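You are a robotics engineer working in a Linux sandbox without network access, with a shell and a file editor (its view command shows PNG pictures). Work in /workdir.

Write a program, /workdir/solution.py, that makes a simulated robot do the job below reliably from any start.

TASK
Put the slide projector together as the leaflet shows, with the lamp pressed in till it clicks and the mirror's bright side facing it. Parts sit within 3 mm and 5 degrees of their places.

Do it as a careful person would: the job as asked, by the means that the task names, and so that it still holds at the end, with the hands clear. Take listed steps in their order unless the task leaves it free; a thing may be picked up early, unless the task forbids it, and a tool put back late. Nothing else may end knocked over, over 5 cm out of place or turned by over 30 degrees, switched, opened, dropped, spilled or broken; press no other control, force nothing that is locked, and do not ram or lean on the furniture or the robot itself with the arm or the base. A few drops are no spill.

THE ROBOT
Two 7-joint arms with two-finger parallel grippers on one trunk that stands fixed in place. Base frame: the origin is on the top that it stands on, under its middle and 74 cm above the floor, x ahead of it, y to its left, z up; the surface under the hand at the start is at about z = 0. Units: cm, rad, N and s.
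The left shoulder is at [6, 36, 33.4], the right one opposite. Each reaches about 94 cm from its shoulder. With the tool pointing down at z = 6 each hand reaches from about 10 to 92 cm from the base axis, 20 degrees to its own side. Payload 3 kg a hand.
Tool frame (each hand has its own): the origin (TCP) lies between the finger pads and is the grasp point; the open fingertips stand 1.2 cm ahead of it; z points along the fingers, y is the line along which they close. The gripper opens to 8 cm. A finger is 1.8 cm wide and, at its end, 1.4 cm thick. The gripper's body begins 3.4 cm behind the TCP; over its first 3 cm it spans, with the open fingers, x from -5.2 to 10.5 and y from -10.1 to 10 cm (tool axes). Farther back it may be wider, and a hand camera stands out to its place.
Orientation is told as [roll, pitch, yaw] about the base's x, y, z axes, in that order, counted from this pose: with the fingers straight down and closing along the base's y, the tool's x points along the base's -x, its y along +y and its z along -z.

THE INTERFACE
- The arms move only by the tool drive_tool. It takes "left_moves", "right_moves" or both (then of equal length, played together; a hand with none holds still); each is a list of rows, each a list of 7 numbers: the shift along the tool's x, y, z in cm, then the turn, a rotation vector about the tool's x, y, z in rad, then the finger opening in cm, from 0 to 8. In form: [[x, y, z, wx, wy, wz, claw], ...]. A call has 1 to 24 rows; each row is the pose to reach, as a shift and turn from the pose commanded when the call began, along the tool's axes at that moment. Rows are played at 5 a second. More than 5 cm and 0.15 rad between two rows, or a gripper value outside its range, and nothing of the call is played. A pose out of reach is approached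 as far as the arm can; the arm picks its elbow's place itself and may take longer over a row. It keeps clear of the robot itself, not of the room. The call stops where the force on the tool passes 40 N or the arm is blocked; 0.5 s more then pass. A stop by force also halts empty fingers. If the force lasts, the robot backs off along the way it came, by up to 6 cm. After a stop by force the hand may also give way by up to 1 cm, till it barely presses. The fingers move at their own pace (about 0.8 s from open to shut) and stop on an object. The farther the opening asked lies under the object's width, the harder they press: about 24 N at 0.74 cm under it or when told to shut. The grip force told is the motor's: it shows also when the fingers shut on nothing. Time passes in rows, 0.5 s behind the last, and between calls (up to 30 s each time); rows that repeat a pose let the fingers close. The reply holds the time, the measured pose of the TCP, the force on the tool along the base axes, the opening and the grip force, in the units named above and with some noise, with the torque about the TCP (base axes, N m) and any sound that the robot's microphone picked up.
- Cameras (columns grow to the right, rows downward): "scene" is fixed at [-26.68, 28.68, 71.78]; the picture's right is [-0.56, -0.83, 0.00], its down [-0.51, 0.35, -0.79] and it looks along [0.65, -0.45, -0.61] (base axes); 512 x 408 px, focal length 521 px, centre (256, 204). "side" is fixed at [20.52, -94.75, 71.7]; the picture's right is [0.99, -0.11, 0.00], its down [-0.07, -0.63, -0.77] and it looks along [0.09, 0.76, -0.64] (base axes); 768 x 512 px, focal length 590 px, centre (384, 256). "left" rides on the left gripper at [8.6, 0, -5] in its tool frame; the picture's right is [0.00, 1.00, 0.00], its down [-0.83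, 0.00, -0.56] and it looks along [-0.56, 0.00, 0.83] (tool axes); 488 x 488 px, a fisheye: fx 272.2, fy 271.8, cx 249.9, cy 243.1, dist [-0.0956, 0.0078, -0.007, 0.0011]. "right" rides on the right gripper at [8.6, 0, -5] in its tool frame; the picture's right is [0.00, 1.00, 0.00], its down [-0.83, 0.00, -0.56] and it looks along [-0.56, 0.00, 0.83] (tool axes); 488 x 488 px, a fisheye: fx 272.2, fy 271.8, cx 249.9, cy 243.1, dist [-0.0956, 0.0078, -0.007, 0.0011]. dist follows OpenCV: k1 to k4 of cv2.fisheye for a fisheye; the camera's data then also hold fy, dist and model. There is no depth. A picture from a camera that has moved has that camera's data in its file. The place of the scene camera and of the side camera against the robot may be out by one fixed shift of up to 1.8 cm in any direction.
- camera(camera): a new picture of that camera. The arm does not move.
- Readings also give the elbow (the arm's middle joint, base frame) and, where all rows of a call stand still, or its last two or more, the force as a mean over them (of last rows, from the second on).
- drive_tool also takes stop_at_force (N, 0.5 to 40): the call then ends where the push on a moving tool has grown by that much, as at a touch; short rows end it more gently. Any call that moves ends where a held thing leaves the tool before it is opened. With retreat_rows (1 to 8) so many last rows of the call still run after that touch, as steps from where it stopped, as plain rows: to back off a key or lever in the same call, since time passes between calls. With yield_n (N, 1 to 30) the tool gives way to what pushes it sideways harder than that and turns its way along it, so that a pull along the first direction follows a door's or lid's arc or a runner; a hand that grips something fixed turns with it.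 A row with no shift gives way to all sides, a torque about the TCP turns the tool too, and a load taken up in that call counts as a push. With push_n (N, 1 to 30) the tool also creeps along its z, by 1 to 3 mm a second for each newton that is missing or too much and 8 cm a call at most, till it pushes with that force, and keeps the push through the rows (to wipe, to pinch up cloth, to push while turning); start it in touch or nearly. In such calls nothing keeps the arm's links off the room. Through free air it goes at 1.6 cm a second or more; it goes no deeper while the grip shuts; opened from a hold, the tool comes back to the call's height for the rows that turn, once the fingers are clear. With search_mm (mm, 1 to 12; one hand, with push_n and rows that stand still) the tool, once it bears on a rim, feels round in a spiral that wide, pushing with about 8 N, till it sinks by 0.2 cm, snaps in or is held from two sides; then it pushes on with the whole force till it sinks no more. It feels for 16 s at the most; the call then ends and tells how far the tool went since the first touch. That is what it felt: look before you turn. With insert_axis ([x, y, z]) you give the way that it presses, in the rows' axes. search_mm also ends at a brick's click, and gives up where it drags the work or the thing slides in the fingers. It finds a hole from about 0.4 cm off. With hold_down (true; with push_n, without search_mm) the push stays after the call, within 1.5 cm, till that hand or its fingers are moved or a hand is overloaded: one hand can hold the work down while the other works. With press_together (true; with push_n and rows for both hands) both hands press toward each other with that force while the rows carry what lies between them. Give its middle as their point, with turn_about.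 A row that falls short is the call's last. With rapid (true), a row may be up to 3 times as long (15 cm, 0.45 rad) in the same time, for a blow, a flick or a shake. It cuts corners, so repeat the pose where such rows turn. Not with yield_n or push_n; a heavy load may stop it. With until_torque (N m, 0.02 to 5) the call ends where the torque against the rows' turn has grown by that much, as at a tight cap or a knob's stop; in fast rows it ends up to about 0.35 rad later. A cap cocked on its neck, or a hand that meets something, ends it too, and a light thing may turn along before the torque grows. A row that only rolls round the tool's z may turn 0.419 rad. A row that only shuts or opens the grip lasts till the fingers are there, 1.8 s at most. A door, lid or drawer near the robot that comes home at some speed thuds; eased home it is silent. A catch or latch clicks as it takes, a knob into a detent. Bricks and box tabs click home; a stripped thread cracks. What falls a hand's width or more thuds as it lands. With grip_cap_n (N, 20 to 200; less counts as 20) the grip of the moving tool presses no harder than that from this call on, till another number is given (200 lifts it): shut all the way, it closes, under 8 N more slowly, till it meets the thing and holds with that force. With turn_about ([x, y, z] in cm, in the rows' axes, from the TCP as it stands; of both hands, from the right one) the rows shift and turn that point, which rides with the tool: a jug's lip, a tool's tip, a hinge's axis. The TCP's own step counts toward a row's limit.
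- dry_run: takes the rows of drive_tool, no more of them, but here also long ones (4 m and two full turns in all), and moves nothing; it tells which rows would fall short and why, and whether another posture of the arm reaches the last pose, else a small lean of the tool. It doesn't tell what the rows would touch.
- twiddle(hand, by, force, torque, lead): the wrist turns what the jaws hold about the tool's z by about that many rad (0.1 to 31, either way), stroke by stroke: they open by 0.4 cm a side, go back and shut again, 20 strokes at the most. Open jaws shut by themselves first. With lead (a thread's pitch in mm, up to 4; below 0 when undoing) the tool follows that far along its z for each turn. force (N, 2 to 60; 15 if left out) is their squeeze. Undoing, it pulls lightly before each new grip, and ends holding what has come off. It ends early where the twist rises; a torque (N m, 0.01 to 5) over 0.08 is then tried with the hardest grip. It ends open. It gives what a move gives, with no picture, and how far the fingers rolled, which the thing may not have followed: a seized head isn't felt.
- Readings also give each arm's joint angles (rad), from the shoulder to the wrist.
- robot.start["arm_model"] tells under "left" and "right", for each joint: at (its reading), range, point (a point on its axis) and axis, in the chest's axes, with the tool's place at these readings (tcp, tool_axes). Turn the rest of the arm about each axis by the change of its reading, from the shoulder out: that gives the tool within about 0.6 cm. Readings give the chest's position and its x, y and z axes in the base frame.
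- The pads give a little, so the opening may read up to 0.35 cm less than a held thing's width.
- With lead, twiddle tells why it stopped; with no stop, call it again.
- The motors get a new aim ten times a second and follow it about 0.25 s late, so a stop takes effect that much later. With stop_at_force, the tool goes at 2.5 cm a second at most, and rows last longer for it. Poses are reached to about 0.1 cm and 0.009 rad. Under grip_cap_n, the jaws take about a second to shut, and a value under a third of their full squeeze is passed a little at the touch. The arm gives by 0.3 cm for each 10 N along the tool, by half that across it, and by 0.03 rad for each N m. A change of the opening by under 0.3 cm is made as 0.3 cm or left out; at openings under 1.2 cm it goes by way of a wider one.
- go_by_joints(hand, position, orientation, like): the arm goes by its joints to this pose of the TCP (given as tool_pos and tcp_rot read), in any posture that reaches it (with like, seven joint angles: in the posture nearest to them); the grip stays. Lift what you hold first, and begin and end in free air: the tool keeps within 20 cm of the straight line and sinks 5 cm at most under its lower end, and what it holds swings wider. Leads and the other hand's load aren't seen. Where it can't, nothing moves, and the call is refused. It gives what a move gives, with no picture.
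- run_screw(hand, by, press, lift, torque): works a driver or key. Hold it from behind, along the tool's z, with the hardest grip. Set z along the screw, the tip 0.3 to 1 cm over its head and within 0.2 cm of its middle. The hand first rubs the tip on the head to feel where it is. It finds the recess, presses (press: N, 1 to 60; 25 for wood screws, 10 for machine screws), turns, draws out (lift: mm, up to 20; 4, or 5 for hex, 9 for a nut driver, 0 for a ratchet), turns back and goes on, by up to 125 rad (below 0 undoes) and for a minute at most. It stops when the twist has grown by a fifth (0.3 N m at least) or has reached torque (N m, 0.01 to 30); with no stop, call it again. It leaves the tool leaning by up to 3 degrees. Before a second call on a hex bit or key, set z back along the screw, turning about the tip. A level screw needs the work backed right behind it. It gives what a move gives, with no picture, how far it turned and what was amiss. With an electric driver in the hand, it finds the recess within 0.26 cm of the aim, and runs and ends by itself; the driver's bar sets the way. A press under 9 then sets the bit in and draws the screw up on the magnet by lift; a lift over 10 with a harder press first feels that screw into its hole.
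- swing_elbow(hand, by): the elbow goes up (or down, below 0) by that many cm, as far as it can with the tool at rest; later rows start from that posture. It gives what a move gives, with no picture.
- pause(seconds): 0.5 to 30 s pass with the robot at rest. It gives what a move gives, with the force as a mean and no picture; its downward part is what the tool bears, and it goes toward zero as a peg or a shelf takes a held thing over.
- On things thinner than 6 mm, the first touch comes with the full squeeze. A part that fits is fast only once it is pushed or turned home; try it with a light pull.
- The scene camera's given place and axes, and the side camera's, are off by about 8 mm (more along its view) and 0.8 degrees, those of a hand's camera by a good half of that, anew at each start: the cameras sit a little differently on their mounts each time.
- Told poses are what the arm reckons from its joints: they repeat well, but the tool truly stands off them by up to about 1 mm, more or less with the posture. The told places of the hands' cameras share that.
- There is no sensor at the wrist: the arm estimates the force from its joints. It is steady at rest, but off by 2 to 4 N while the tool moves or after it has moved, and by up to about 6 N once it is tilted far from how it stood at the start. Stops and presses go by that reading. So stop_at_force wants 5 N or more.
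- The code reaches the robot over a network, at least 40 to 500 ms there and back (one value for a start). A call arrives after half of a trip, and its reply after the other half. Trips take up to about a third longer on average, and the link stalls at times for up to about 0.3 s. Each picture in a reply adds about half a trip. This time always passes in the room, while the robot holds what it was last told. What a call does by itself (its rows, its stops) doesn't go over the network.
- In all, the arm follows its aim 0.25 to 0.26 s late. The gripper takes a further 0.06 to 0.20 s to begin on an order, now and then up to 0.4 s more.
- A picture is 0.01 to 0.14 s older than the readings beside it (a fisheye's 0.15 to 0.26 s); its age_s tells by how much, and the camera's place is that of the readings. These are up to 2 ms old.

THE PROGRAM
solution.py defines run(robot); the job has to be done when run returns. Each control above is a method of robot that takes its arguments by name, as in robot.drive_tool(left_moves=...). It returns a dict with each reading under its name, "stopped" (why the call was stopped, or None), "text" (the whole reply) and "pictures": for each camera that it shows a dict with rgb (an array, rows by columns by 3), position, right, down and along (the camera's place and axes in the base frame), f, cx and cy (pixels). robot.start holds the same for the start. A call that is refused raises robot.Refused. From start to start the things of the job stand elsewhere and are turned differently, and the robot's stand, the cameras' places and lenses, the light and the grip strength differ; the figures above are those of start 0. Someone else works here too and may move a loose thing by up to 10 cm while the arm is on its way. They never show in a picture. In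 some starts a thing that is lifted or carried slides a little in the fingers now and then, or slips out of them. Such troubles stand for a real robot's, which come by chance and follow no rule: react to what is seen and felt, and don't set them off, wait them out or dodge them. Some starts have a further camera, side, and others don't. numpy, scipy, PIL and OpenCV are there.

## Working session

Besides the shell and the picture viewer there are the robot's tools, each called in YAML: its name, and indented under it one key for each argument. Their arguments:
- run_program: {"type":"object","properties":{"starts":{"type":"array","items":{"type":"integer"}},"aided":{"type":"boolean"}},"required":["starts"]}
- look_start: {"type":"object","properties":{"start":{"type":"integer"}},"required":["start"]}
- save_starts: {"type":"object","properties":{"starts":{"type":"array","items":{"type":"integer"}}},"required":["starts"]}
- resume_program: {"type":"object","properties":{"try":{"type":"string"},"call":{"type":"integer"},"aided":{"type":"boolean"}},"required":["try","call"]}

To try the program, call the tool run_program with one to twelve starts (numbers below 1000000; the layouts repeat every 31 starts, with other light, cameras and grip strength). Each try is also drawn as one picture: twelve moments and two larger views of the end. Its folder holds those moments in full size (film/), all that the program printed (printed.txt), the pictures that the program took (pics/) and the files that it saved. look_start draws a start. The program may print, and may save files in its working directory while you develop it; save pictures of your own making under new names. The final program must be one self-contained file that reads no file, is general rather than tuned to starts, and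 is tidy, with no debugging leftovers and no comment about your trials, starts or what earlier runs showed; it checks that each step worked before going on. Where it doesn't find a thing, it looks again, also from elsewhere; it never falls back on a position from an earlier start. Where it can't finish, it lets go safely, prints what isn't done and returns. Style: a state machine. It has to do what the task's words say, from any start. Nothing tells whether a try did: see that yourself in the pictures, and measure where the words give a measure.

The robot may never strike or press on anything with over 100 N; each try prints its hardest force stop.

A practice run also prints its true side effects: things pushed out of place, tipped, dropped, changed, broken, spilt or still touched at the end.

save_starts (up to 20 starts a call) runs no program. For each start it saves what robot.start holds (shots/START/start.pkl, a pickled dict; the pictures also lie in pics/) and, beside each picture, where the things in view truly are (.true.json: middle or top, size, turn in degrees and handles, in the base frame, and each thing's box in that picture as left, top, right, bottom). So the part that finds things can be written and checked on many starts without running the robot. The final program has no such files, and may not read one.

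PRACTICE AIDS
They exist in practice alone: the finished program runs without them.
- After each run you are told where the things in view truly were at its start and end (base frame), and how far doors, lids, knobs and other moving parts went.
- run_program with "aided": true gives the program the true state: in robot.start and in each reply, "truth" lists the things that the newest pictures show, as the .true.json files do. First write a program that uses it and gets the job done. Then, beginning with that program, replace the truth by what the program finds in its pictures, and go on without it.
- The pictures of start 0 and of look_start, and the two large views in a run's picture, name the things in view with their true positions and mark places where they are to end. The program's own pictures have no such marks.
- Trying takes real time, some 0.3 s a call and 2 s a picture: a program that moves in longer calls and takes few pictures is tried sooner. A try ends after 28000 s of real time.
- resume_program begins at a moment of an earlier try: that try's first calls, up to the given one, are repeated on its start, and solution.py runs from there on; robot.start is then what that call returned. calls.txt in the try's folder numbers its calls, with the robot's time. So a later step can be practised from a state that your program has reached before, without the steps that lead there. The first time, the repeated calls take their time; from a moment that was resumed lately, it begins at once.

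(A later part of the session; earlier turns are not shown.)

```bash
cd /workdir; cat src/30_arm.py src/35_plan.py
```

```text
# --------------------------------------------------------------------------
# Moving an arm
# --------------------------------------------------------------------------

class Trouble(Exception):
    """A step went wrong; the job looks again and goes on."""


def robot_stand():
    """The mast between the arms, and their feet."""
    solids = [boxes((-5, 5, -5, 5, 0, 7), (-14, 6.8, -3.2, 3.2, 7, 9.5)),
              moved(shift(-0.2, 0, 9) @ turn(EY, -0.22), boxes((-2.2, 2.2, -2, 2, 0, 100)))]
    for y in (-36, 36):
        solids.append(moved(shift(y=y), boxes((-10, 6, -9.6, 9.6, 0, 4), (-8, 12, -6, 6, 0, 12))))
    return joined(solids)


STAND = robot_stand()
# The robot keeps its hands this far from the upright axes of its arms.
POSTS, POST_RADIUS = np.array([(6, y, z) for y in (-36, 36) for z in range(2, 24, 4)], float), 10.2
OPEN_HAND = hand_solid(8)
TABLE = boxes((-50, 120, -130, 80, -10, 0))
# The room around the table is not surveyed, so the arms stay within these bounds.
FENCE = joined([boxes((-90, 130, 47.5, 70, 0, 150), (-90, -34, -130, 70, 0, 150),
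                      (-90, 130, -130, -100, 0, 150), (88, 130, -130, 70, 0, 150))])
# Between tasks the hands keep above anything that may stand on the table.
ANY_PART = boxes((-20, 80, -100, 50, -10, 11))
SAFE_HEIGHT = 13.0
# The parts are light, and a part that catches on something then slides in the fingers before harm is done.
GRIP_FORCE = 25
PARKED = {'left': np.array([0.1, -0.45, 0.25, 2.1, 0.0, 1.45, 0.0]),
          'right': np.array([0.35, -0.7, -0.8, 2.1, -0.45, 1.55, -0.4])}


class Arm:
    """One arm: its readings, its camera, and moves that keep clear of what is known."""

    def __init__(self, robot, side):
        self.robot, self.side = robot, side
        self.chain = Chain(side, robot.start)
        self.other = None
        self.opening = 8.0
        self.held, self.grip = None, None
        self.mount, self.wood = np.eye(4), WOOD
        self.random = np.random.default_rng(0)
        self.read(robot.start)
        self.aim = self.tool

    def read(self, reply):
        get = lambda name: np.array(reply[f'{self.side}_{name}'], float)
        self.tool = pose(get('tool_pos'), Rotation.from_euler('xyz', get('tcp_rot')).as_matrix()) @ TOOL_DOWN
        self.joints, self.force = get('joint angles'), get('wrist_force')
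        self.width = float(get('grip_width'))
        self.stopped, self.heard = reply.get('stopped') or '', reply.get('heard') or ''
        if self.held:
            self.held.pose = self.tool @ self.grip

    def check_held(self):
        if self.width < 0.2 or 'left the tool' in self.stopped:
            raise Trouble('it has slipped out of the fingers')

    # Planning

    def solid(self, opening=None):
        """The hand and its load, in the tool frame."""
        load = [moved(self.grip, self.held.kind.solid)] if self.held else []
        return joined([hand_solid(self.width if opening is None else opening)] + load)

    def in_sight(self):
        """The parts of the robot that may stand in the way of this hand's camera."""
        hand = joined([moved(self.tool, hand_solid(self.width)), moved(self.other.tool, self.other.solid()), STAND])
        balls = np.concatenate([self.chain.balls(self.joints)[:6], self.other.chain.balls(self.other.joints)])
        radii = np.r_[ARM_BALLS[:6, 4], ARM_BALLS[:, 4]]
        return joined([hand, (np.array([pose(ball) for ball in balls]), 0.9 * np.outer(radii, [1, 1, 1]))])

    def room(self, q, obstacles, solid=None, other=None):
        """Clearance of each posture, the other arm parked or as given; with a solid, the hand's too."""
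        q = np.atleast_2d(q)
        other = PARKED[self.other.side] if other is None else other
        balls, others, radii = self.chain.balls(q), self.other.chain.balls(other), ARM_BALLS[:, 4]
        around = joined([obstacles, STAND, TABLE, FENCE, moved(self.other.chain.tool(other), OPEN_HAND)])
        gaps = (point_gaps(balls[:, 7:], around) - radii[7:]).min(1)
        apart = np.linalg.norm(balls[:, 7:, None] - others, axis=-1) - radii[7:, None] - radii
        gaps = np.minimum(gaps, apart.min((1, 2)) - 1)
        apart = np.linalg.norm(balls[:, 17:, None] - balls[:, None, :9], axis=-1) - radii[17:, None] - radii[:9]
        gaps = np.minimum(gaps, apart.min((1, 2)))
        tools = self.chain.tool(q)
        near = np.concatenate([balls[:, :10], np.broadcast_to(others, balls.shape)], 1)
        near = (near - tools[:, None, :3, 3]) @ tools[:, :3, :3]
        gaps = np.minimum(gaps, (point_gaps(near, solid or OPEN_HAND) - np.r_[radii[:10], radii]).min(1) - 2.3)
        return np.minimum(gaps, box_gaps(tools, solid, around)) if solid else gaps

    def strain(self, q, near=None):
        """How awkward postures are: near a limit, twisted, stretched, or far from another."""
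        slack = np.minimum(q - self.chain.low, self.chain.high - q)
        cost = (np.maximum(0.4 - slack, 0) ** 2).sum(-1) * 12 + 0.35 * q[..., 2] ** 2 + 0.1 * q[..., 4] ** 2
        cost += 0.3 * np.maximum(np.abs(q[..., 0]) - 1.3, 0) ** 2 + 4 * np.maximum(1.1 - q[..., 3], 0) ** 2
        return cost if near is None else cost + 0.08 * ((q - near) ** 2).sum(-1)

    def trespass(self, T):
        """The cost of reaching over to the other arm's side."""
        return 0.06 * max(0, -np.sign(self.chain.shoulder[1]) * T[1, 3] - 10)

    def ease(self, T, near=None):
        """The least cost of a tool pose, whatever is in the way."""
        return self.strain(self.chain.postures(T, 80), near).min(initial=math.inf) + self.trespass(T)

    def posture_for(self, T, obstacles, near=None, solid=None):
        """(cost, posture) of the easiest clear posture at a tool pose, or None."""
        q = self.chain.postures(T)
        q = q[(self.chain.slack(q) > 0.06) & (q[:, 3] > 0.75)]
        if not len(q):
            return None
        cost = self.strain(q, near) + self.trespass(T)
        order = np.argsort(cost)
        order = order[np.unique((np.linspace(0, 1, 20) ** 2 * (len(order) - 1)).astype(int))]
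        gaps = self.room(q[order], obstacles, solid)
        cost = np.where(gaps > 1.0, cost[order] + 0.4 * np.maximum(3.5 - gaps, 0), np.inf)
        best = np.argmin(cost)
        return (cost[best], q[order[best]]) if np.isfinite(cost[best]) else None

    def viewpoint(self, target, distance, obstacles, dislike=lambda camera: 0):
        """(cost, posture) that shows a point to the hand's camera from above, or None."""
        options = []
        for yaw, lean, roll, (scale, high) in itertools.product(
                np.arange(14) * math.tau / 14, (-0.15, 0.15, 0.45, 0.75), (0, -0.35, 0.35), ((1, 0.2), (1.35, 0.3))):
            ray = scale * distance * np.array([0, -math.sin(high), math.cos(high)])
            T = pose(target) @ turn(EZ, yaw) @ turn(EY, lean) @ turn(EX, roll) @ TOOL_DOWN
            T = T @ pose(-apply(HAND_CAMERA, ray))
            camera = T @ HAND_CAMERA
            slant = 1 - unit(camera[:3, 3] - target)[2]
            options.append((dislike(camera) + 3 * (scale - 1) + 0.3 * abs(roll) + 3 * slant + (1 + camera[2, 2]), T))

        def weigh(T):
            sight = np.linspace(target, (T @ HAND_CAMERA)[:3, 3], 12)[3:]
            clear = point_gaps(sight, STAND).min() > 1
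            return clear and self.posture_for(T, obstacles, self.joints, self.solid())

        return cheapest(options, weigh, lambda T: self.ease(T, self.joints), 10)

    def route(self, goal, obstacles):
        """Way points in joint space to a posture: straight, in a low arch, or else round about."""
        ends, solid, other = np.array([self.joints, goal]), self.solid(), self.other.joints
        sink = min(0, box_gaps(self.chain.tool(ends), solid, ANY_PART).min() - 2)
        obstacles = joined([obstacles, moved(shift(z=sink), ANY_PART)])
        margin = min(2.0, self.room(ends, obstacles, solid, other).min() - 0.25)

        def reach(a, b):
            """How far the arm gets from one posture toward another."""
            steps = np.linspace(a, b, 2 + int(np.abs(b - a).max() / 0.035))
            for first in range(0, len(steps), 16):
                blocked = np.flatnonzero(self.room(steps[first:first + 16], obstacles, solid, other) <= margin)
                if len(blocked):
                    return steps[max(0, first + blocked[0] - 3)]
            return b

        def free(a, b):
            return reach(a, b) is b

        if free(self.joints, goal):
            return [goal]
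        parked = np.append(PARKED[self.side][:6], ends[:, 6].mean())
        arches = ([self.chain.follow(q, [shift(z=rise) @ self.chain.tool(q)]) for q in points]
                  for rise, points in itertools.product((3, 6, 10, 16), ([ends.mean(0)], ends)))
        arches = ([path[-1] for path in arch] for arch in arches if all(path is not None for path in arch))
        bends = ([q + s * (parked - q)] for s in (0.3, 0.6, 1) for q in np.linspace(*ends, 5)[1:4])
        for points in itertools.chain(arches, bends):
            path = [self.joints, *points, goal]
            if self.chain.slack(np.array(points)).min() > 0.05 and all(map(free, path, path[1:])):
                return path[1:]
        path, short, at = self.detour(goal, reach), [], 0
        while at < len(path) - 1:
            at = next(n for n in range(len(path) - 1, at, -1) if n == at + 1 or free(path[at], path[n]))
            short.append(path[at])
        return short

    def detour(self, goal, reach):
        """Way points found by two random trees that grow toward each other."""
        trees = [[[self.joints]], [[goal]]]
        for k in range(1000):
            aim = self.joints + self.random.uniform() * (goal - self.joints)
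            aim = aim + (0.15 + k / 1500) * self.random.uniform(-1, 1, 7) * [1, 1.5, 1, 1.5, 1.5, 1.5, 2]
            aim[:6] += self.random.uniform(0, 0.7) * (PARKED[self.side] - aim)[:6]
            aim = np.clip(aim, self.chain.low + 0.1, self.chain.high - 0.1)
            for tree in trees[::1 if k % 2 else -1]:
                branch = min(tree, key=lambda branch: np.linalg.norm(branch[-1] - aim))
                aim = reach(branch[-1], aim)
                tree.append([*branch, aim])
            if trees[0][-1][-1] is trees[1][-1][-1]:
                return trees[0][-1] + trees[1][-1][-2::-1]
        raise Trouble(f'the {self.side} arm finds no clear way')

    # Acting

    def travel(self, goal, obstacles):
        """Go by the joints to a posture."""
        for point in self.route(goal, obstacles):
            begin = self.joints
            count = math.ceil((np.abs(point - begin) / [0.9, 0.9, 0.9, 0.9, 1.2, 1.2, 2.4]).max())
            for k in range(1, count + 1):
                self.go_by_joints(begin + (point - begin) * k / count)

    def go_by_joints(self, q, halvings=2):
        """One stretch of a route; a refused one is halved, and in the end driven straight."""
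        T = self.chain.tool(q)
        angles = Rotation.from_matrix((T @ TOOL_DOWN)[:3, :3]).as_euler('xyz')
        try:
            self.read(self.robot.go_by_joints(hand=self.side, position=T[:3, 3].tolist(),
                                              orientation=angles.tolist(), like=q.tolist()))
            self.aim = T
        except self.robot.Refused:
            if halvings:
                for part in ((self.joints + q) / 2, q):
                    self.go_by_joints(part, halvings - 1)
            else:
                self.drive(T)
        if self.stopped or gap(T, self.tool)[0] > 1:
            self.aim = self.tool
            raise Trouble(f'the {self.side} arm was stopped on its way: {self.stopped}')

    def can_drive(self, poses):
        """Whether the robot itself finds the straight way through the poses within reach."""
        rows = [untwist(inv(self.aim) @ T).tolist() + [self.opening] for T in poses]
        return 'would fall short' not in self.robot.dry_run(**{f'{self.side}_moves': rows})['text']

    def drive(self, goal, opening=None, step=3.0, rest=0, give=1.0, **options):
        """Move the tool straight to a pose; tell whether it got there, within the give allowed."""
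        if opening is not None:
            self.opening = float(opening)
        while True:
            x = untwist(inv(self.aim) @ goal)
            count = max(1, math.ceil(max(np.linalg.norm(x[:3]) / step, np.linalg.norm(x[3:]) / 0.12)))
            rows = [(x * min(k, count) / count).tolist() + [self.opening] for k in range(1, count + rest + 1)][:24]
            self.read(self.robot.drive_tool(**{f'{self.side}_moves': rows}, **options))
            self.aim = self.aim @ twist(np.array(rows[-1][:6]))
            if self.stopped or gap(self.aim, self.tool)[0] > give:
                self.aim = self.tool
                return False
            if count <= 24:
                return True

    def set_jaws(self, opening, force=GRIP_FORCE):
        self.drive(self.aim, opening, rest=2, grip_cap_n=force)

    def feel_down(self):
        """Press the load down, feeling round for its seat."""
        self.drive(self.aim, rest=1, push_n=14, search_mm=4, insert_axis=(-self.aim[2, :3]).tolist())
        self.aim = self.tool

    def clearance(self):
        """The height of the lowest point of the hand and its load."""
        return box_gaps(self.tool[None], self.solid(), TABLE, far=100)[0]

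    def rise(self):
        """Go straight up to the safe height."""
        if self.clearance() < SAFE_HEIGHT - 1:
            self.drive(shift(z=SAFE_HEIGHT - self.clearance()) @ self.aim, step=1)

    def lay_down(self):
        """Go straight down till the load or the hand touches, let go and rise again."""
        held, self.held = self.held, None
        self.drive(shift(z=-self.clearance()) @ self.aim, step=0.5, stop_at_force=6)
        held.pose = self.tool @ self.grip
        self.set_jaws(min(8, self.width + 2))
        self.rise()

    def look(self):
        """A picture from the hand's camera, taken at rest."""
        self.drive(self.aim)
        picture = self.robot.camera(camera=self.side)['pictures'][self.side]
        return View(self, picture)


# --------------------------------------------------------------------------
# Choosing an arm, a grasp and the ways in and out
# --------------------------------------------------------------------------

Move = collections.namedtuple('Move', 'arm grasp take put target final', defaults=[True])


class Way(collections.namedtuple('Way', 'posture poses opening hand')):
    """A posture above a part, the tool's poses from there down to it, the jaws' opening and the room they take."""

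    def moved_to(self, T):
        return self._replace(poses=[pose(P[:3, 3] - self.poses[-1][:3, 3]) @ T for P in self.poses])


class Planner:
    """Plans how to bring one part from a pose to one of some targets."""

    def __init__(self, arms, kind, obstacles, failures):
        self.arms, self.kind, self.obstacles, self.failures = arms, kind, obstacles, failures
        self.around = joined([obstacles, STAND, TABLE, FENCE])
        self.grasps = self.usable(kind.grasps)
        self.puts = {}

    def usable(self, grasps):
        """The grasps in which the hand's body is clear of the part and its camera shows it; end on costs more."""
        tools = np.array([grasp.pose for grasp in grasps])
        eyes = (tools @ HAND_CAMERA)[:, :3, 3]
        clear = box_gaps(tools, tuple(part[6:] for part in OPEN_HAND), self.kind.solid, 1) > 0.2
        clear &= point_gaps(eyes, self.kind.solid) > 4
        end_on = np.maximum(0.8 - np.arccos(np.abs(unit(eyes)[:, 2])), 0) * self.kind.round
        return [grasp._replace(cost=grasp.cost + (4 if grasp.rough else 12) * blind)
                for grasp, fits, blind in zip(grasps, clear, end_on) if fits and (grasp.rough or blind < 0.38)]

    def crowding(self, tools, hand):
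        """The cost of how near the hand comes to things at each pose; inf where it can't be."""
        cost = np.full(len(tools), np.inf)
        index = np.flatnonzero(tools[:, 2, 2] < -0.25)
        fingers = box_gaps(tools[index], tuple(part[:6] for part in hand), self.around, 0.6)
        index, fingers = index[fingers > 0.15], fingers[fingers > 0.15]
        body = box_gaps(tools[index], tuple(part[6:] for part in hand), self.around, 1.5)
        posts = (POSTS - tools[index, None, :3, 3]) @ tools[index, :3, :3]
        clear = (body > 0.3) & (point_gaps(posts, hand).min(1, initial=np.inf) > POST_RADIUS)
        cost[index] = np.where(clear, 2 * np.maximum(0.35 - fingers, 0) + 1.2 * (1.5 - body) ** 2, np.inf)
        return cost

    def mistrust(self, arm, tools):
        """The cost of tool poses that are like those at which this arm has failed."""
        cost = np.zeros(len(tools))
        for failed_arm, T, weight in self.failures:
            unlike = np.linalg.norm((tools - T)[:, :3] * (1.5, 1.5, 1.5, 0.3), axis=(1, 2))
            cost += weight * (failed_arm is arm) * np.maximum(1 - unlike, 0)
        return cost

    def still_clear(self, way):
        """Whether the hand keeps off everything along a way."""
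        tools = np.array([between(A, B, s) for A, B in zip(way.poses, way.poses[1:]) for s in (0.25, 0.5, 0.75, 1)])
        return box_gaps(tools, way.hand, self.around, 1).min() > 0.03

    def way(self, arm, at, grasp, opening, slants):
        """(cost, way) for the tool to come down to the part at a pose from a clear posture above, or None."""
        T, load = at @ grasp.pose, moved(inv(grasp.pose), self.kind.solid)
        posture = arm.posture_for(T, self.obstacles)
        if posture is None:
            return None
        hand = hand_solid(grasp.width, opening)
        rise = max(6, SAFE_HEIGHT - apply(at, self.kind.shape.corners)[:, 2].min())
        for slant in slants:
            poses = [shift(z=2) @ T, pose(2 * EZ + (rise - 2) * unit((1 - slant) * EZ - slant * T[:3, 2])) @ T]
            path = arm.chain.follow(posture[1], poses)
            if path is None or arm.chain.slack(path).min() < 0.05 or arm.room(path, self.obstacles).min() < 0.7:
                continue
            gaps = box_gaps(arm.chain.tool(path), hand, self.around)
            if gaps.min() > 0.2 and arm.room(path[-1], self.obstacles, joined([hand, load])).min() > 0.7:
                return posture[0] + arm.strain(path[-1]) + 0.3 * slant, Way(path[-1], [*poses[::-1], T], opening, hand)
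        return None

    def put(self, arm, grasp, targets):
        """(cost, (way, target)) for the best of the targets, each given with a cost, or None."""
        key = arm.side, id(grasp), id(targets)
        if targets and key not in self.puts:
            costs, poses = (np.array(column) for column in zip(*targets))
            tools, options = poses @ grasp.pose, []
            for spare in (1.0, 0.5):
                opening = min(8, grasp.width + spare)
                total = costs + self.crowding(tools, hand_solid(grasp.width, opening)) + (1 - spare) + 0.6 * (1 + tools[:, 2, 2])
                options += [(cost, (target, opening)) for cost, target in zip(total, poses)]

            def weigh(option):
                target, opening = option
                way = self.way(arm, target, grasp, opening, (0,))
                return way and (way[0], (way[1], target))

            self.puts[key] = cheapest(options, weigh, lambda option: arm.ease(option[0] @ grasp.pose), 3), grasp, targets
        return self.puts[key][0] if targets else None

    def move(self, T, targets, rough=(), patience=20):
        """(cost, move) from the part's pose T, by a proper grasp or one of the rough ones; or None."""
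        spins = self.kind.twins if self.kind.round else [np.eye(4)]
        takes = [(grasp, T @ spin) for grasp in self.grasps if not grasp.rough for spin in spins]
        takes += [(grasp, T) for grasp in rough]
        options = []
        for width, spare in itertools.product({grasp.width for grasp, _ in takes}, (1.8, 0.9)):
            group = [take for take in takes if take[0].width == width]
            tools = np.array([at @ grasp.pose for grasp, at in group])
            opening = min(8, width + spare)
            costs = self.crowding(tools, hand_solid(width, opening)) + [grasp.cost for grasp, _ in group]
            costs += 1.8 - spare + 4 * tools[:, 2, 1] ** 2 + 0.6 * (1 + tools[:, 2, 2])
            options += [(cost, (arm, grasp, at, opening)) for arm in self.arms
                        for cost, (grasp, at) in zip(costs + self.mistrust(arm, tools), group)]

        def weigh(option):
            arm, grasp, at, opening = option
            take = self.way(arm, at, grasp, opening, (0, 0.5, 1))
            put = take and self.put(arm, grasp, targets)
            return put and (take[0] + put[0], Move(arm, grasp, take[1], *put[1]))

        return cheapest(options, weigh, lambda option: option[0].ease(option[2] @ option[1].pose), patience)

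    def rests(self, spots):
        """Poses in which the part can be laid down on the spots."""
        poses = np.array([flat(*spot, yaw) @ rest for spot in spots for yaw in np.arange(8) * math.tau / 8
                          for rest in self.kind.rests[:1 if self.kind.round else None]])
        return poses[box_gaps(poses, self.kind.solid, self.obstacles) > 2]

    def stops(self, targets, spots):
        """The rests from which one move reaches a target, each with the cost of that move."""
        onward = [(self.move(rest, targets, patience=3), rest) for rest in self.rests(spots)]
        return [(move[0], rest) for move, rest in onward if move]

    def rough(self, count):
        """Grasps that are only good for shifting the part; a round part has them at random."""
        drawn = rough_holds(*self.kind.bulk, count, self.arms[0].random) if self.kind.bulk else []
        return [grasp for grasp in self.grasps if grasp.rough] + (drawn and self.usable(drawn))

    def relay(self, T, targets, spots):
        """(cost, move) that lays the part down on a spot one or two moves from a target, or None."""
        for _ in range(2):
            targets = self.stops(targets, spots)
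            nearer = [(cost + 0.015 * gap(T, rest)[0], rest) for cost, rest in targets]
            for count in (600, 12000) if nearer else ():
                best = self.move(T, nearer, self.rough(count))
                if best:
                    return best[0], best[1]._replace(final=False)
        return None
```

```bash
cd /workdir; cat src/40_job.py; cat tail.py mk.sh lg.sh
```

```text
# --------------------------------------------------------------------------
# The job: a state machine. Each state is a method that returns the next one.
# --------------------------------------------------------------------------

# Until the leaflet is found, the arms keep out of where it may stand.
ANY_LEAFLET = boxes((36, 80, -60, 20, 0, 28))
OVERVIEWS = {'left': ((33, 18, 0), (33, -6, 0)), 'right': ((33, -56, 0), (33, -30, 0))}
TOUCH_FORCE = 8
PRESS_FORCE = 34
TROUBLES_PER_STEP = 15
LOOKS_PER_GRIP = 10
# The barrel's groove leaves little play, so each further attempt aims a little otherwise along the bed.
GROOVE_AIMS = (0, -0.15, 0.15, -0.3, 0.3)


class Job:

    def __init__(self, robot):
        self.arms = Arm(robot, 'left'), Arm(robot, 'right')
        self.arms[0].other, self.arms[1].other = self.arms[::-1]
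        self.scene, self.views, self.bed = Scene(), [], None
        self.fitted = [None] * len(STEPS)
        self.part, self.move, self.seat = None, None, None
        self.looks, self.clicked = 0, False
        self.troubles = collections.Counter()
        self.failures, self.bed_sought = [], set()
        self.groove_aims = itertools.cycle(GROOVE_AIMS)

    def run(self):
        state = self.survey
        while state:
            try:
                state = state()
            except Trouble as trouble:
                print(f'{self.kind.name if self.bed else "survey"}: {trouble}')
                self.troubles[self.step] += 1
                state = self.recover if self.troubles[self.step] <= TROUBLES_PER_STEP else self.give_up

    @property
    def step(self):
        """The first step of the leaflet that isn't done, else the last."""
        return next((k for k, part in enumerate(self.fitted) if not part), len(STEPS) - 1)

    @property
    def kind(self):
        return STEPS[self.step][0]

    # Helpers

    def travel(self, arm, posture, obstacles=None):
        """Park the other arm, then go to a posture."""
        if obstacles is None:
            obstacles = self.scene.obstacles(arm.held, arm.other.held)
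        if np.abs(arm.other.joints - PARKED[arm.other.side]).max() > 0.1:
            arm.other.travel(PARKED[arm.other.side], obstacles)
        arm.travel(posture, obstacles)

    def look(self, arm):
        """A view from where the arm is; the last ten are kept."""
        self.views = [*self.views[-9:], arm.look()]
        return self.views[-1]

    def look_at(self, point, distance, arms=None, dislike=lambda camera: 0, obstacles=None):
        """A view of a point by the arm that gets there most easily."""
        if obstacles is None:
            obstacles = self.scene.obstacles(*(arm.held for arm in self.arms))
        options = [(arm.viewpoint(np.array(point, float), distance, joined([obstacles, ANY_PART]), dislike), arm)
                   for arm in arms or self.arms]
        options = [(*found, arm) for found, arm in options if found]
        if not options:
            raise Trouble('there is no place to look from')
        _, posture, arm = min(options, key=lambda option: option[0])
        self.travel(arm, posture, obstacles)
        return self.look(arm)

    def afresh(self, camera):
        """Dislike of the places that the last views were taken from."""
        return sum(0.4 * max(0, 12 - gap(camera, view.pose)[0]) for view in self.views[-3:])

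    def planner(self, part, *left_out):
        return Planner(self.arms, part.kind, self.scene.obstacles(part, *left_out), self.failures)

    def places(self, part):
        """The part's poses in the projector, each with a cost."""
        goal = next(goal for (kind, goal), done in zip(STEPS, self.fitted) if kind is part.kind and not done)
        return [(0, self.bed.pose @ goal @ twin) for twin in part.kind.twins]

    def spots(self, *left_out):
        return self.scene.clear_spots(self.scene.obstacles(*left_out), self.bed.pose)

    def plan(self, part, *left_out):
        """The best move for a part, to its place or else to a better spot; None if there is none."""
        planner, places = self.planner(part, *left_out), self.places(part)
        options = [planner.move(part.pose, places)]
        if not options[0] or options[0][0] > 8:
            relay = planner.relay(part.pose, places, self.spots(part))
            options.append(relay and (relay[0] + 3, relay[1]))
        return min(filter(None, options), key=lambda option: option[0], default=(0, None))[1]

    def sits_right(self, part, goal, views):
        """Whether the views show a part in its place; None where they don't show the part clearly."""
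        others, slack = self.scene.others(part), 2.5 if part.kind is LAMP else 1
        matcher = Matcher(part.kind.shape, views, others)
        there = matcher.settle(goal, slack * np.array([0.06, 0.06, 0.04, 0.01, 0.01, 0.01]))
        near = matcher.best_near([goal, shift(z=1.5) @ goal], np.array([0.4, 0.4, 0.6, 0.08, 0.08, 0.05]))
        T, merit = there if there[1] > 0.92 * near[1] else near
        if merit < 0.8 * LEAST_MERIT:
            return None
        distance, angle = misfit(part.kind, T, goal)
        right = distance < 0.3 * slack and angle < 0.065 * slack
        if part.kind is BARREL and near[0][2, 2] < -0.03:  # its collar rides on the edge of the groove
            T, right = near[0], False
        if part.kind is MIRROR and sum(bright_side(T, view, others) for view in views) < -0.2:
            T, right = T @ HALF_TURN, False
        part.pose = goal if right else squared(part.kind, T)
        return right

    def check_place(self, step, part, view):
        """Raise a trouble unless a part is seen in its place; a doubt is settled with views from other sides."""
        place, views = STEPS[step][1], [view]
        while not (right := self.sits_right(part, self.bed.pose @ place, views)) and len(views) < 3:
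            views.append(self.look_at(apply(self.bed.pose, place[:3, 3]), 18, dislike=self.afresh))
            self.scene.follow_bed(views)
        if not right:
            part.fitted, self.fitted[step], self.part = False, None, part
            if right is None:
                self.scene.things.remove(part)
            raise Trouble('it does not sit in its place')

    # States: finding things

    def survey(self):
        """Look over the table with both hands, and find the leaflet and the bed."""
        for arm in self.arms:
            arm.drive(shift(z=max(0, 37 - arm.tool[2, 3])) @ arm.aim, step=4.5)
        self.scene, self.views = Scene(), []
        for arm in self.arms:
            for point in OVERVIEWS[arm.side]:
                toward = lambda camera: 3 * np.linalg.norm(unit(camera[:3, 3] - point) - (0.3, 0, 0.95))
                self.look_at(point, 44 + 3 * (self.troubles[0] % 4), [arm], toward, ANY_LEAFLET)
        if not (self.scene.find(LEAFLET, self.views) and self.scene.find(BED, self.views)):
            raise Trouble('the leaflet or the bed is not in sight')
        return self.calibrate

    def calibrate(self):
        """Look at the bed from several sides: that tells how it stands and how each camera sits."""
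        (leaflet, bed), overviews = self.scene.things, list(self.views)
        near = {arm: [] for arm in self.arms[::-1]}
        for arm, views in near.items():
            alike = lambda camera: sum(4 * max(0, 1.4 - gap(camera, view.pose)[1]) ** 2 for view in views)
            while len(views) < 3:
                views.append(self.look_at(bed.pose[:3, 3] + 3 * EZ, 22, [arm], alike))

        def fit(arm, T):
            arm.mount, spread = np.eye(4), [1, 1, 0.01, 0.001, 0.001, 0.1]
            T, _ = refine(BED.shape, T, near[arm], [leaflet], spread, reaches=(14, 10, 6, 4), calibrate=True)
            views = [view for view in self.views if view.arm is arm]
            return refine(BED.shape, T, views, [leaflet], spread, reaches=(4, 2.5, 1.5, 1.5), calibrate=True)

        start = max(bed.pose, bed.pose @ HALF_TURN, key=lambda T: sum(fit(arm, T)[1] for arm in self.arms))
        poses, qualities = zip(*(fit(arm, start) for arm in self.arms))
        if min(qualities) < 0.3 or gap(*poses)[0] > 0.6:
            raise Trouble('the bed does not fit the pictures')
        bed.pose = between(*poses, 0.5)
        leaflet.pose, _ = refine(LEAFLET.shape, leaflet.pose, overviews, [bed], [1, 1, 0.1, 0.005, 0.005, 0.05])
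        self.bed, self.views = bed, overviews
        return self.take_stock

    def take_stock(self):
        """Find the parts and their boards in the overviews."""
        find = lambda kind, area=WORK_AREA: self.scene.find(kind, self.views, area)
        find(HOOD)
        plates = [plate.pose[:3, 3] for plate in map(find, (MIRROR, FILTER, CARRIER)) if plate]
        if plates:
            for kind, radius in ((CONDENSER, 15), (CONDENSER, 15), (GLASS_BOARD, 9)):
                find(kind, around(np.mean(plates, axis=0), radius))
        for kind in (HOOD_BOARD, BARREL, LAMP):
            find(kind)
        return self.choose

    def seek(self):
        """Look for the missing part, first where it was last, then all over; a find must hold from a second side."""
        lost = self.part and self.part.kind is self.kind and not self.part.fitted
        points = [self.part.pose[:3, 3] * (1, 1, 0)] * 2 if lost else []
        points += [self.bed.pose[:3, 3] + (x, y, 0) for y in (25, 0, -25, 45, -45) for x in (10, -8)]
        views = []
        for point in points:
            views = [*views[-1:], self.look_at(point, 28, dislike=self.afresh)]
            self.scene.update(views[-1])
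            found = self.scene.find(self.kind, views, around(point, 24), True, 0.85 * LEAST_MERIT)
            if found:
                closer = self.look_at(found.pose[:3, 3], 18, dislike=self.afresh)
                if self.scene.follow(found, [*views, closer]):
                    return self.choose
                self.scene.things.remove(found)
        raise Trouble('it is nowhere to be seen')

    # States: planning

    def choose(self):
        """Take up the next step of the leaflet, and plan the move for its part."""
        parts = self.scene.loose(self.kind)
        if not parts:
            return self.seek
        for self.part in parts:
            self.move = self.plan(self.part)
            if self.move:
                return self.approach
        return self.make_room

    def make_room(self):
        """No grasp reaches the part: set a neighbour aside, or else have a closer look."""
        neighbours = [thing for thing in self.scene.loose() if 0 < gap(thing.pose, self.part.pose)[0] < 18]
        for neighbour in sorted(neighbours, key=lambda thing: gap(thing.pose, self.part.pose)[0]):
            if self.plan(self.part, neighbour):
                relay = self.planner(neighbour).relay(neighbour.pose, self.places(neighbour), self.spots())
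                if relay:
                    self.part, self.move = neighbour, relay[1]
                    return self.approach
        self.scene.update(self.look_at(self.part.pose[:3, 3], 18, dislike=self.afresh), self.part)
        raise Trouble('no grasp reaches it')

    def replan(self):
        """The part has shifted in the fingers: plan its way down for the grip as it is now."""
        arm, planner, places = self.move.arm, self.planner(self.part), self.places(self.part)
        grasp = Grasp(inv(arm.grip), arm.width, 0, self.move.grasp.rough)
        put = self.move.final and planner.put(arm, grasp, places)
        final = bool(put)
        spots = self.spots(self.part)
        spun = lambda targets: [(cost, T @ twin) for cost, T in targets for twin in self.part.kind.twins]
        put = (put or planner.put(arm, grasp, spun(planner.stops(places, spots)))
               or planner.put(arm, grasp, spun((0, rest) for rest in planner.rests(spots))))
        if not put:
            return self.set_down
        self.move = Move(arm, grasp, None, *put[1], final)
        return self.carry

    # States: moving a part

    def approach(self):
        """Go above the part and look whether the plan still holds."""
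        arm, take, before = self.move.arm, self.move.take, self.part.pose
        self.travel(arm, take.posture)
        arm.set_jaws(take.opening)
        self.scene.update(self.look(arm), self.part)
        if self.part not in self.scene.things:
            raise Trouble('it is no longer where it was')
        distance, angle = gap(before, self.part.pose)
        take = take.moved_to(self.part.pose @ inv(before) @ take.poses[-1])
        if distance > 1.5 or angle > 0.3 or not self.planner(self.part).still_clear(take):
            raise Trouble('it lies otherwise than planned for')
        if not arm.can_drive(take.poses):
            self.failures.append((arm, take.poses[-1], 10))
            raise Trouble('the arm does not reach that grasp')
        self.move = self.move._replace(take=take)
        return self.grasp

    def grasp(self):
        """Go down, shut the jaws, check the width and lift."""
        arm, grasp, (hover, above, contact) = self.move.arm, self.move.grasp, self.move.take.poses
        self.failures.append((arm, contact, 2))
        arm.drive(hover)
        down = all(arm.drive(T, step=step, stop_at_force=TOUCH_FORCE) for T, step in ((above, 0.5), (contact, 0.25)))
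        if not down and gap(arm.tool, contact)[0] > 0.5:
            arm.drive(hover, step=1)
            raise Trouble('the hand met something on its way down')
        arm.set_jaws(0)
        least = min(grasp.width, 0.6 * self.part.kind.girth) if grasp.rough else grasp.width
        if not least - 0.4 < arm.width < grasp.width + 0.6:
            arm.set_jaws(self.move.take.opening)
            arm.drive(above, step=1)
            arm.drive(hover)
            raise Trouble('the jaws missed it')
        lag = (inv(arm.tool) @ contact)[:3, 3] * (1, 0, 1)
        arm.held, arm.grip, self.looks = self.part, pose(lag) @ inv(grasp.pose), 0
        if not (arm.drive(above, step=1) and arm.drive(hover, step=2)):
            raise Trouble('the lift was stopped')
        return self.check_grip

    def check_grip(self):
        """See how the part sits in the fingers, and go on with the plan if it still holds."""
        arm, put = self.move.arm, self.move.put
        view = self.look(arm)
        arm.check_held()
        self.looks += 1
        if self.looks > LOOKS_PER_GRIP or not self.scene.follow_held(view, self.move.grasp.rough, self.looks > 2):
            return self.set_down
        contact = self.move.target @ inv(arm.grip)
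        distance, angle = gap(contact, put.poses[-1])
        if distance > 1 or angle > 0.2 or not self.planner(self.part).still_clear(put.moved_to(contact)):
            return self.replan
        if np.abs(arm.joints - put.posture).max() > 0.25:
            return self.carry
        self.seat = self.move.target
        return self.line_up if self.move.final else self.lower

    def line_up(self):
        """By the view from right above, see that the bed is still there and correct the aim across it."""
        view, bed, others = self.views[-1], self.bed.pose, self.scene.others(self.bed)
        T, quality = refine(BED.shape, bed, [view], others, [0.003, 0.15, 0.003, 0.0003, 0.0003, 0.001], bed, (4, 3, 2, 1.5))
        if quality > 0.3:
            self.seat = T @ inv(bed) @ self.seat
        lost = quality < 0.16 and len(view.outline(BED.shape, bed, others)[0]) > 30
        if lost and self.step not in self.bed_sought:
            return self.find_bed
        if self.part.kind is BARREL:
            self.seat = self.seat @ shift(z=next(self.groove_aims))
        return self.lower

    def find_bed(self):
        """The bed may have been shifted: look at it with the free hand, then plan the held part's way anew."""
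        arm = self.move.arm
        self.bed_sought.add(self.step)
        arm.rise()
        views = [self.look_at(self.bed.pose[:3, 3], distance, [arm.other], self.afresh) for distance in (36, 27, 27)]
        self.scene.follow_bed(views, anywhere=True)
        return self.replan

    def carry(self):
        self.travel(self.move.arm, self.move.put.posture)
        return self.check_grip

    def seated(self):
        """Whether the held part has come down as far as it should."""
        return -0.35 < self.part.pose[2, 3] - self.seat[2, 3] < (0.55 if self.part.kind is LAMP else 0.3)

    def lower(self):
        """Lower the part till it rests."""
        arm = self.move.arm
        contact = self.seat @ inv(arm.grip)
        arm.drive(shift(z=arm.tool[2, 3] - contact[2, 3]) @ contact, step=0.5)
        if arm.drive(shift(z=3) @ contact, step=0.45, stop_at_force=TOUCH_FORCE):
            arm.drive(shift(z=-0.6) @ contact, step=0.2, stop_at_force=TOUCH_FORCE)
        self.clicked = self.part.kind is LAMP and 'snap' in arm.heard
        arm.check_held()
        sure = self.seated() and self.part.kind is not BARREL
        return self.release if sure or not self.move.final else self.feel

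    def feel(self):
        """The part may have slid in the fingers, or sit on a rim beside its seat: look, then feel for the seat.

        The barrel would only tip under the push, so it is lifted and aimed anew instead.
        """
        arm = self.move.arm
        self.scene.follow_held(self.look(arm), rough=False, known=True)
        aside = np.linalg.norm((self.part.pose - self.seat)[:2, 3])
        if aside > 0.45 or misfit(self.part.kind, self.part.pose, self.seat)[1] > 0.1:
            raise Trouble('it has shifted in the fingers')
        if not self.seated() and self.part.kind is not BARREL:
            arm.feel_down()
            self.clicked = self.part.kind is LAMP and 'snap' in arm.heard
        arm.check_held()
        if self.seated():
            return self.release
        if self.looks > 3 and self.step not in self.bed_sought:
            return self.find_bed
        raise Trouble('it does not go in')

    def release(self):
        """Let go and draw the hand back."""
        arm, put = self.move.arm, self.move.put
        arm.held = None
        arm.set_jaws(put.opening)
        arm.drive(shift(z=put.poses[0][2, 3] - arm.tool[2, 3]) @ arm.aim, step=1.5)
        self.part.pose = squared(self.part.kind, self.move.target)
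        return self.inspect if self.move.final else self.choose

    def set_down(self):
        """The grip is of no use: lower the part onto the bare table, however it hangs, and let go."""
        arm = self.move.arm
        obstacles = self.scene.obstacles(self.part)
        tools = [pose((*spot[:2], SAFE_HEIGHT + 8)) @ spin @ pose(rotation=arm.tool[:3, :3])
                 for spot in self.spots(self.part) for spin in SPINS[::3]]
        postures = [arm.posture_for(T, obstacles, arm.joints, arm.solid()) for T in tools]
        if any(postures):
            self.travel(arm, min(filter(None, postures), key=lambda option: option[0])[1])
        arm.lay_down()
        self.scene.things.remove(self.part)
        raise Trouble('it hung badly and was laid down')

    # States: checking

    def inspect(self):
        """See that the part has stayed in its place."""
        self.check_place(self.step, self.part, self.look(self.move.arm))
        return self.press if self.kind is LAMP and not self.clicked else self.advance

    def press(self):
        """Press the lamp with the shut fingertips, harder and harder, till it clicks."""
        planner, tip = self.planner(self.part), Grasp(frame((0, 0, 4.53), -EZ, EX), 0, 0)
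        options = [(*put, arm) for arm in self.arms for put in [planner.put(arm, tip, self.places(self.part))] if put]
        if not options:
            raise Trouble('no hand gets at it to press')
        _, (way, _), arm = min(options, key=lambda option: option[0])
        hover, above, contact = way.poses
        self.travel(arm, way.posture)
        arm.set_jaws(0, force=200)
        arm.drive(above, step=1.5)
        unloaded, offset, free = arm.force[2], 0.8 * EZ, True
        while free and not self.clicked and offset[2] > -3 and arm.force[2] - unloaded < PRESS_FORCE:
            offset = offset + np.r_[np.clip((contact - arm.tool)[:2, 3], -0.1, 0.1), -0.2]
            free = arm.drive(pose(offset) @ contact, step=0.5, rest=2, give=4)
            self.clicked = 'snap' in arm.heard
        home = arm.tool[2, 3] - contact[2, 3] < 0.1
        arm.drive(above, step=1)
        arm.drive(hover)
        if not (self.clicked or home):
            raise Trouble('it did not click')
        return self.advance

    def advance(self):
        print(f'{self.kind.name}: fitted')
        self.part.fitted, self.fitted[self.step] = True, self.part
        return self.review if all(self.fitted) else self.choose

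    def review(self):
        """A last look at the parts that are in sight."""
        view = self.look_at(apply(self.bed.pose, (5, 0, 7)), 22)
        for step, part in enumerate(self.fitted):
            if part.kind in (HOOD, CARRIER, BARREL):
                self.check_place(step, part, view)
        return self.finish

    # States: troubles and the end

    def recover(self):
        """After a trouble: lift the hands, then go on with a part that is still held or plan afresh."""
        if not self.bed:
            return self.survey
        for arm in self.arms:
            if arm.held:
                arm.set_jaws(0)
                if arm.width < 0.2:
                    self.scene.things.remove(arm.held)
                    arm.held = None
            arm.rise()
        return self.check_grip if any(arm.held for arm in self.arms) else self.choose

    def finish(self):
        self.park()
        print('The projector is assembled.')

    def give_up(self):
        """Lay down what is held, draw back and tell what is left."""
        with contextlib.suppress(Trouble):
            if any(arm.held for arm in self.arms):
                self.set_down()
        for arm in self.arms:
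            if arm.held:
                arm.lay_down()
        self.park()
        print('Not done:', ', '.join(kind.name for (kind, _), part in zip(STEPS, self.fitted) if not part))

    def park(self):
        for arm in self.arms:
            arm.rise()
        with contextlib.suppress(Trouble):
            self.travel(self.arms[0], PARKED['left'], None if self.bed else ANY_LEAFLET)


def run(robot):
    Job(robot).run()

# ---- development wrapper ----
import pickle, time, sys
np.set_printoptions(precision=2,suppress=True,linewidth=200)
LOG=open('log.txt','w'); NV=[0]; STATE=['']; JOB=[None]; TRUTH={}
def log(*a): print(*a,file=LOG,flush=True)
class Spy:
    def __init__(s,r): s.r=r; s.start=r.start; s.Refused=r.Refused; s.n=0
    def __getattr__(s,n):
        def f(**kw):
            s.n+=1
            try: rep=getattr(s.r,n)(**kw)
            except s.r.Refused as e: log('   REFUSED',n,str(e)[:200]); raise
            if 'truth' in rep: TRUTH['t']=rep['truth']
            if n=='dry_run':
                if 'short' in rep['text']: log('   dry',rep['text'][:250])
            elif n!='camera':
                side=kw.get('hand') or ('left' if 'left_moves' in kw else 'right'); g=lambda k:np.array(rep[side+'_'+k])
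                st=rep['stopped'] or ''; st='TOUCH' if 'as much as was asked' in st else ('STOP '+st[st.find('):')+2:][:90] if st else '')
                log('   #%d %s %s t%.0f'%(s.n,n[:5],side[0],rep['t']),g('tool_pos'),'F',g('wrist_force').round(0),'w',g('grip_width'),st,'HEARD '+str(rep['heard']) if rep.get('heard') else '')
            elif rep.get('heard'): log('   HEARD',rep['heard'])
            return rep
        return f
_View=View.__init__
def _view(self,arm,pic):
    _View(self,arm,pic); j=JOB[0]; self.n=NV[0]
    pickle.dump(dict(pic=pic,side=arm.side,tool=arm.tool,q=arm.joints,oq=arm.other.joints,width=arm.width,mount=arm.mount,truth=TRUTH.get('t'),step=j.step,
        things=[(t.kind.name,t.pose,t.fitted) for t in j.scene.things],held=arm.held and arm.held.kind.name,grip=arm.grip),open(f'v{NV[0]:03d}_{STATE[0]}.pkl','wb')); log('   view',NV[0]); NV[0]+=1
View.__init__=_view
FITS=[]
_best=Matcher.best_near
def _b(self,*a,**k):
    r=_best(self,*a,**k); FITS.append('%.2f'%r[1]); return r
Matcher.best_near=_b
def _tilt(k,T): return '%.2f'%gap(squared(k,T),levelled(k,T))[1]
_fol=Scene.follow
def _f(self,part,view):
    FITS.clear(); T=part.pose; r=_fol(self,part,view); log('      follow',part.kind.name,r,*FITS,part.pose[:3,3],'tilt',_tilt(part.kind,part.pose),'moved %.2f %.2f'%misfit(part.kind,T,part.pose)); return r
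Scene.follow=_f
_fh=Scene.follow_held
def _h(self,view,rough,known):
    FITS.clear(); g=view.arm.grip; p=view.arm.held; FITS.append('%.2f'%Matcher(p.kind.shape,[view],self.others(p)).settle(p.pose,[0.1,0.04,0.1,0.008,0.015,0.008],view.arm.tool)[1]); r=_fh(self,view,rough,known); log('      held',r,*FITS,untwist(view.arm.grip@inv(g))); return r
Scene.follow_held=_h
_sr=Job.sits_right
def _r(self,part,goal,views):
    slack=2.5 if part.kind is LAMP else 1
    FITS.clear(); m=Matcher(part.kind.shape,views,self.scene.others(part)); T,q=m.settle(goal,slack*np.array([0.06,0.06,0.04,0.01,0.01,0.01]))
    r=_sr(self,part,goal,views); log('      sits',part.kind.name,r,'%.2f'%q,*FITS,untwist(inv(goal)@T),'' if r else untwist(inv(goal)@part.pose)); return r
Job.sits_right=_r
_fb=Scene.follow_bed
def _fb2(self,views,anywhere=False):
    B=[t for t in self.things if t.kind is BED][0]; a=B.pose; _fb(self,views,anywhere); b=B.pose; log('      follow_bed',len(views),b[:3,3],'%.3f'%heading(b[:,0]),'same' if a is b else 'MOVED')
Scene.follow_bed=_fb2
_search=Matcher.search
def _se(self,kind,rests,area):
    t0=time.process_time(); T,m=_search(self,kind,rests,area); log('      search',kind.name,'%.2f'%m,T is not None and (T[:3,3],T[:3,kind.axis]),'%.0fs'%(time.process_time()-t0)); return T,m
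Matcher.search=_se
_bs=bright_side
def bright_side(*a):
    r=_bs(*a); log('      bright %.2f'%r); return r
def _wrap(name):
    f=getattr(Job,name)
    def g(self,*a):
        if 1: STATE[0]=name.replace('_',''); log(name,self.kind.name,'cpu %.0f'%time.process_time())
        try: r=f(self,*a)
        except Trouble as e: log('TROUBLE',e); raise
        if name in('choose','make_room','replan') and r.__name__ in('approach','carry'):
            m=self.move; log('   move',self.part.kind.name,m.arm.side,'final' if m.final else 'relay','w',m.grasp.width,'rough'*m.grasp.rough,m.grasp.pose[:3,3],m.grasp.pose[:3,2],*(('take',m.take.poses[-1][:3,3],m.take.poses[-1][:3,2],'%.1f'%m.take.opening) if m.take else ()),'put',m.put.poses[-1][:3,3],m.put.poses[-1][:3,2],m.put.opening)
        if name=='calibrate': log('   bed',self.bed.pose[:3,3],'%.4f'%heading(self.bed.pose[:,0]),[untwist(a.mount) for a in self.arms])
        if name=='line_up': log('      bedfit',(self.seat-self.move.target)[:2,3])
        if name in('lower','feel'): log('      above %.2f'%(self.part.pose[2,3]-self.move.target[2,3]))
        return r
    g.__name__=name; setattr(Job,name,g)
for _n in list(vars(Job))[list(vars(Job)).index('survey'):]:
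    if not _n.startswith('_') and _n not in('park','seated'): _wrap(_n)
def run(robot):
    JOB[0]=Job(Spy(robot)); JOB[0].run()
#!/bin/bash
cd /workdir; cat src/*.py > lib.py; if [ -n "$1" ]; then cat lib.py $1 > solution.py; else cp lib.py solution.py; fi
#!/bin/bash
# lg.sh RUN [from-pattern] [lines]   (env G: drop pattern)
d=$(ls -d /workdir/runs/$1* | tail -1)
awk -v p="${2:-.}" 'f||$0~p{f=1;print}' $d/log.txt | grep -v "${G:-#[0-9]* \(go_by\|drive\).*w [0-9.]* *$}" | sed 's/  */ /g; s/array//g; s/\[ /[/g; s/ \]/]/g; s/-0\. /0 /g; s/0\. /0 /g; s/-*0\.\]/0]/g; s/ cpu [0-9]*$//' | cut -c1-${W:-200} | head -${3:-80}
```

```bash
cd /workdir; ./lg.sh 028_start25 "choose hood" 90; ls runs/028_start25 | head -100 | tr '\n' ' '
```

```text
choose hood
 move hood right final w 7.0 [2. 0 2.95] [0 0 -1.] take [42.46 -60.67 7.66] [0 -0.01 -1.] 8.0 put [33.66 -22.14 9.26] [0 0 -1.] 8
approach hood
 view 30
 follow hood True 0.68 0.68 [42.03 -58.66 4.7] tilt 0.00 moved 0.10 0.01
grasp hood
 #176 drive r t314 [42.46 -60.61 19.91] F [0 0 -1.] w 5.94 STOP the held thing left the tool; the commanded pose is now the measured one HEARD thud
TROUBLE the lift was stopped
recover hood
check_grip hood
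 view 31
TROUBLE it has slipped out of the fingers
recover hood
choose hood
seek hood
 view 32
 search hood 0.49 (([51.51, -62.91, 3.35]), ([-0.16, -0.99, 0])) 1s
 view 33
 follow hood True 0.46 0.37 [51.52 -62.9 3.33] tilt 0.11 moved 0.03 0.01
choose hood
 move hood right final w 7.0 [2. 0 2.95] [0 0 -1.] take [51.54 -64.94 6.26] [-0.11 0.02 -0.99] 8.0 put [33.66 -22.14 9.26] [0 0 -1.] 8
approach hood
 view 34
 follow hood True 0.42 0.43 [51.42 -63.11 4.71] tilt 0.00 moved 1.40 0.11
grasp hood
TROUBLE the jaws missed it
recover hood
choose hood
 move hood right final w 7.0 [2. 0 2.95] [0 0 -1.] take [51.11 -65.09 7.66] [0 0 -1.] 8.0 put [33.66 -22.14 9.26] [0 0 -1.] 8
approach hood
 view 35
 follow hood True 0.44 0.42 [51.33 -63.08 4.71] tilt 0.00 moved 0.09 0.00
grasp hood
TROUBLE the jaws missed it
recover hood
choose hood
 move hood right final w 7.0 [2. 0 2.95] [0 0 -1.] take [51.01 -65.05 7.66] [0 0 -1.] 8.0 put [33.66 -22.14 9.26] [0 0 -1.] 8
approach hood
 view 36
 follow hood True 0.44 0.43 [51.2 -63.03 4.71] tilt 0.00 moved 0.14 0.00
grasp hood
TROUBLE the jaws missed it
recover hood
choose hood
 move hood right relay w 7.0 [0 0 2.95] [-0.3 0 -0.96] take [51.2 -63.03 7.66] [0.05 0.29 -0.96] 8.0 put [58. 6.96 6.85] [0.3 0 -0.96] 8
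approach hood
 view 37
 follow hood True 0.49 0.40 [51.22 -62.91 5.15] tilt 0.01 moved 0.45 0.02
grasp hood
TROUBLE the jaws missed it
recover hood
choose hood
 move hood right relay w 7.0 [2. 0 2.95] [-0.3 0 -0.96] take [50.84 -64.88 8.09] [0.06 0.29 -0.96] 8.0 put [56. 6.96 6.85] [0.3 0 -0.96] 8
approach hood
 view 38
 follow hood True 0.47 0.38 [51.13 -63.06 5.14] tilt 0.01 moved 0.18 0.00
grasp hood
TROUBLE the jaws missed it
recover hood
choose hood
 move hood right relay w 3.4 rough [-3.7 0 5.3] [0 0 -1.] take [51.69 -59.42 10.45] [0.01 0 -1.] 5.2 put [61.7 6.96 9.2] [0 0 -1.] 4.4
approach hood
 view 39
 follow hood True 0.46 0.39 [50.69 -63.11 4.18] tilt 0.04 moved 1.06 0.05
grasp hood
TROUBLE the jaws missed it
recover hood
choose hood
 move hood right relay w 3.4 rough [-3.7 0 5.3] [0 0 -1.] take [51.52 -59.48 9.46] [-0.04 0 -1.] 5.2 put [58. 3.26 9.2] [0 0 -1.] 4.4
approach hood
 view 40
 follow hood True 0.47 0.44 [51.21 -63.74 4.7] tilt 0.00 moved 0.97 0.04
grasp hood
TROUBLE the jaws missed it
recover hood
choose hood
 move hood right relay w 3.4 rough [-3.7 0 5.3] [0 0 -1.] take [51.88 -60.1 10.01] [0 0 -1.] 5.2 put [61.7 6.96 9.2] [0 0 -1.] 4.4
approach hood
 view 41
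 follow hood True 0.44 0.35 [51.04 -63.38 5.21] tilt 0.05 moved 0.64 0.05
grasp hood
TROUBLE the jaws missed it
recover hood
choose hood
 move hood right relay w 3.4 rough [-3.7 0 5.3] [0 0 -1.] take [51.69 -59.49 10.33] [0 -0.05 -1.] 5.2 put [54.3 6.96 9.2] [0 0 -1.] 4.4
approach hood
 view 42
 follow hood True 0.50 0.35 [51.17 -63.14 4.46] tilt 0.15 moved 0.80 0.11
grasp hood
TROUBLE the jaws missed it
calls.txt film film.png log.txt pics printed.txt solution.py v000_survey.pkl v001_survey.pkl v002_survey.pkl v003_survey.pkl v004_calibrate.pkl v005_calibrate.pkl v006_calibrate.pkl v007_calibrate.pkl v008_calibrate.pkl v009_calibrate.pkl v010_approach.pkl v011_checkgrip.pkl v012_checkgrip.pkl v013_inspect.pkl v014_approach.pkl v015_checkgrip.pkl v016_checkgrip.pkl v017_inspect.pkl v018_approach.pkl v019_checkgrip.pkl v020_checkgrip.pkl v021_inspect.pkl v022_approach.pkl v023_checkgrip.pkl v024_checkgrip.pkl v025_inspect.pkl v026_approach.pkl v027_checkgrip.pkl v028_checkgrip.pkl v029_inspect.pkl v030_approach.pkl v031_checkgrip.pkl v032_seek.pkl v033_seek.pkl v034_approach.pkl v035_approach.pkl v036_approach.pkl v037_approach.pkl v038_approach.pkl v039_approach.pkl v040_approach.pkl v041_approach.pkl v042_approach.pkl v043_approach.pkl v044_approach.pkl v045_approach.pkl v046_approach.pkl v047_approach.pkl 
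```

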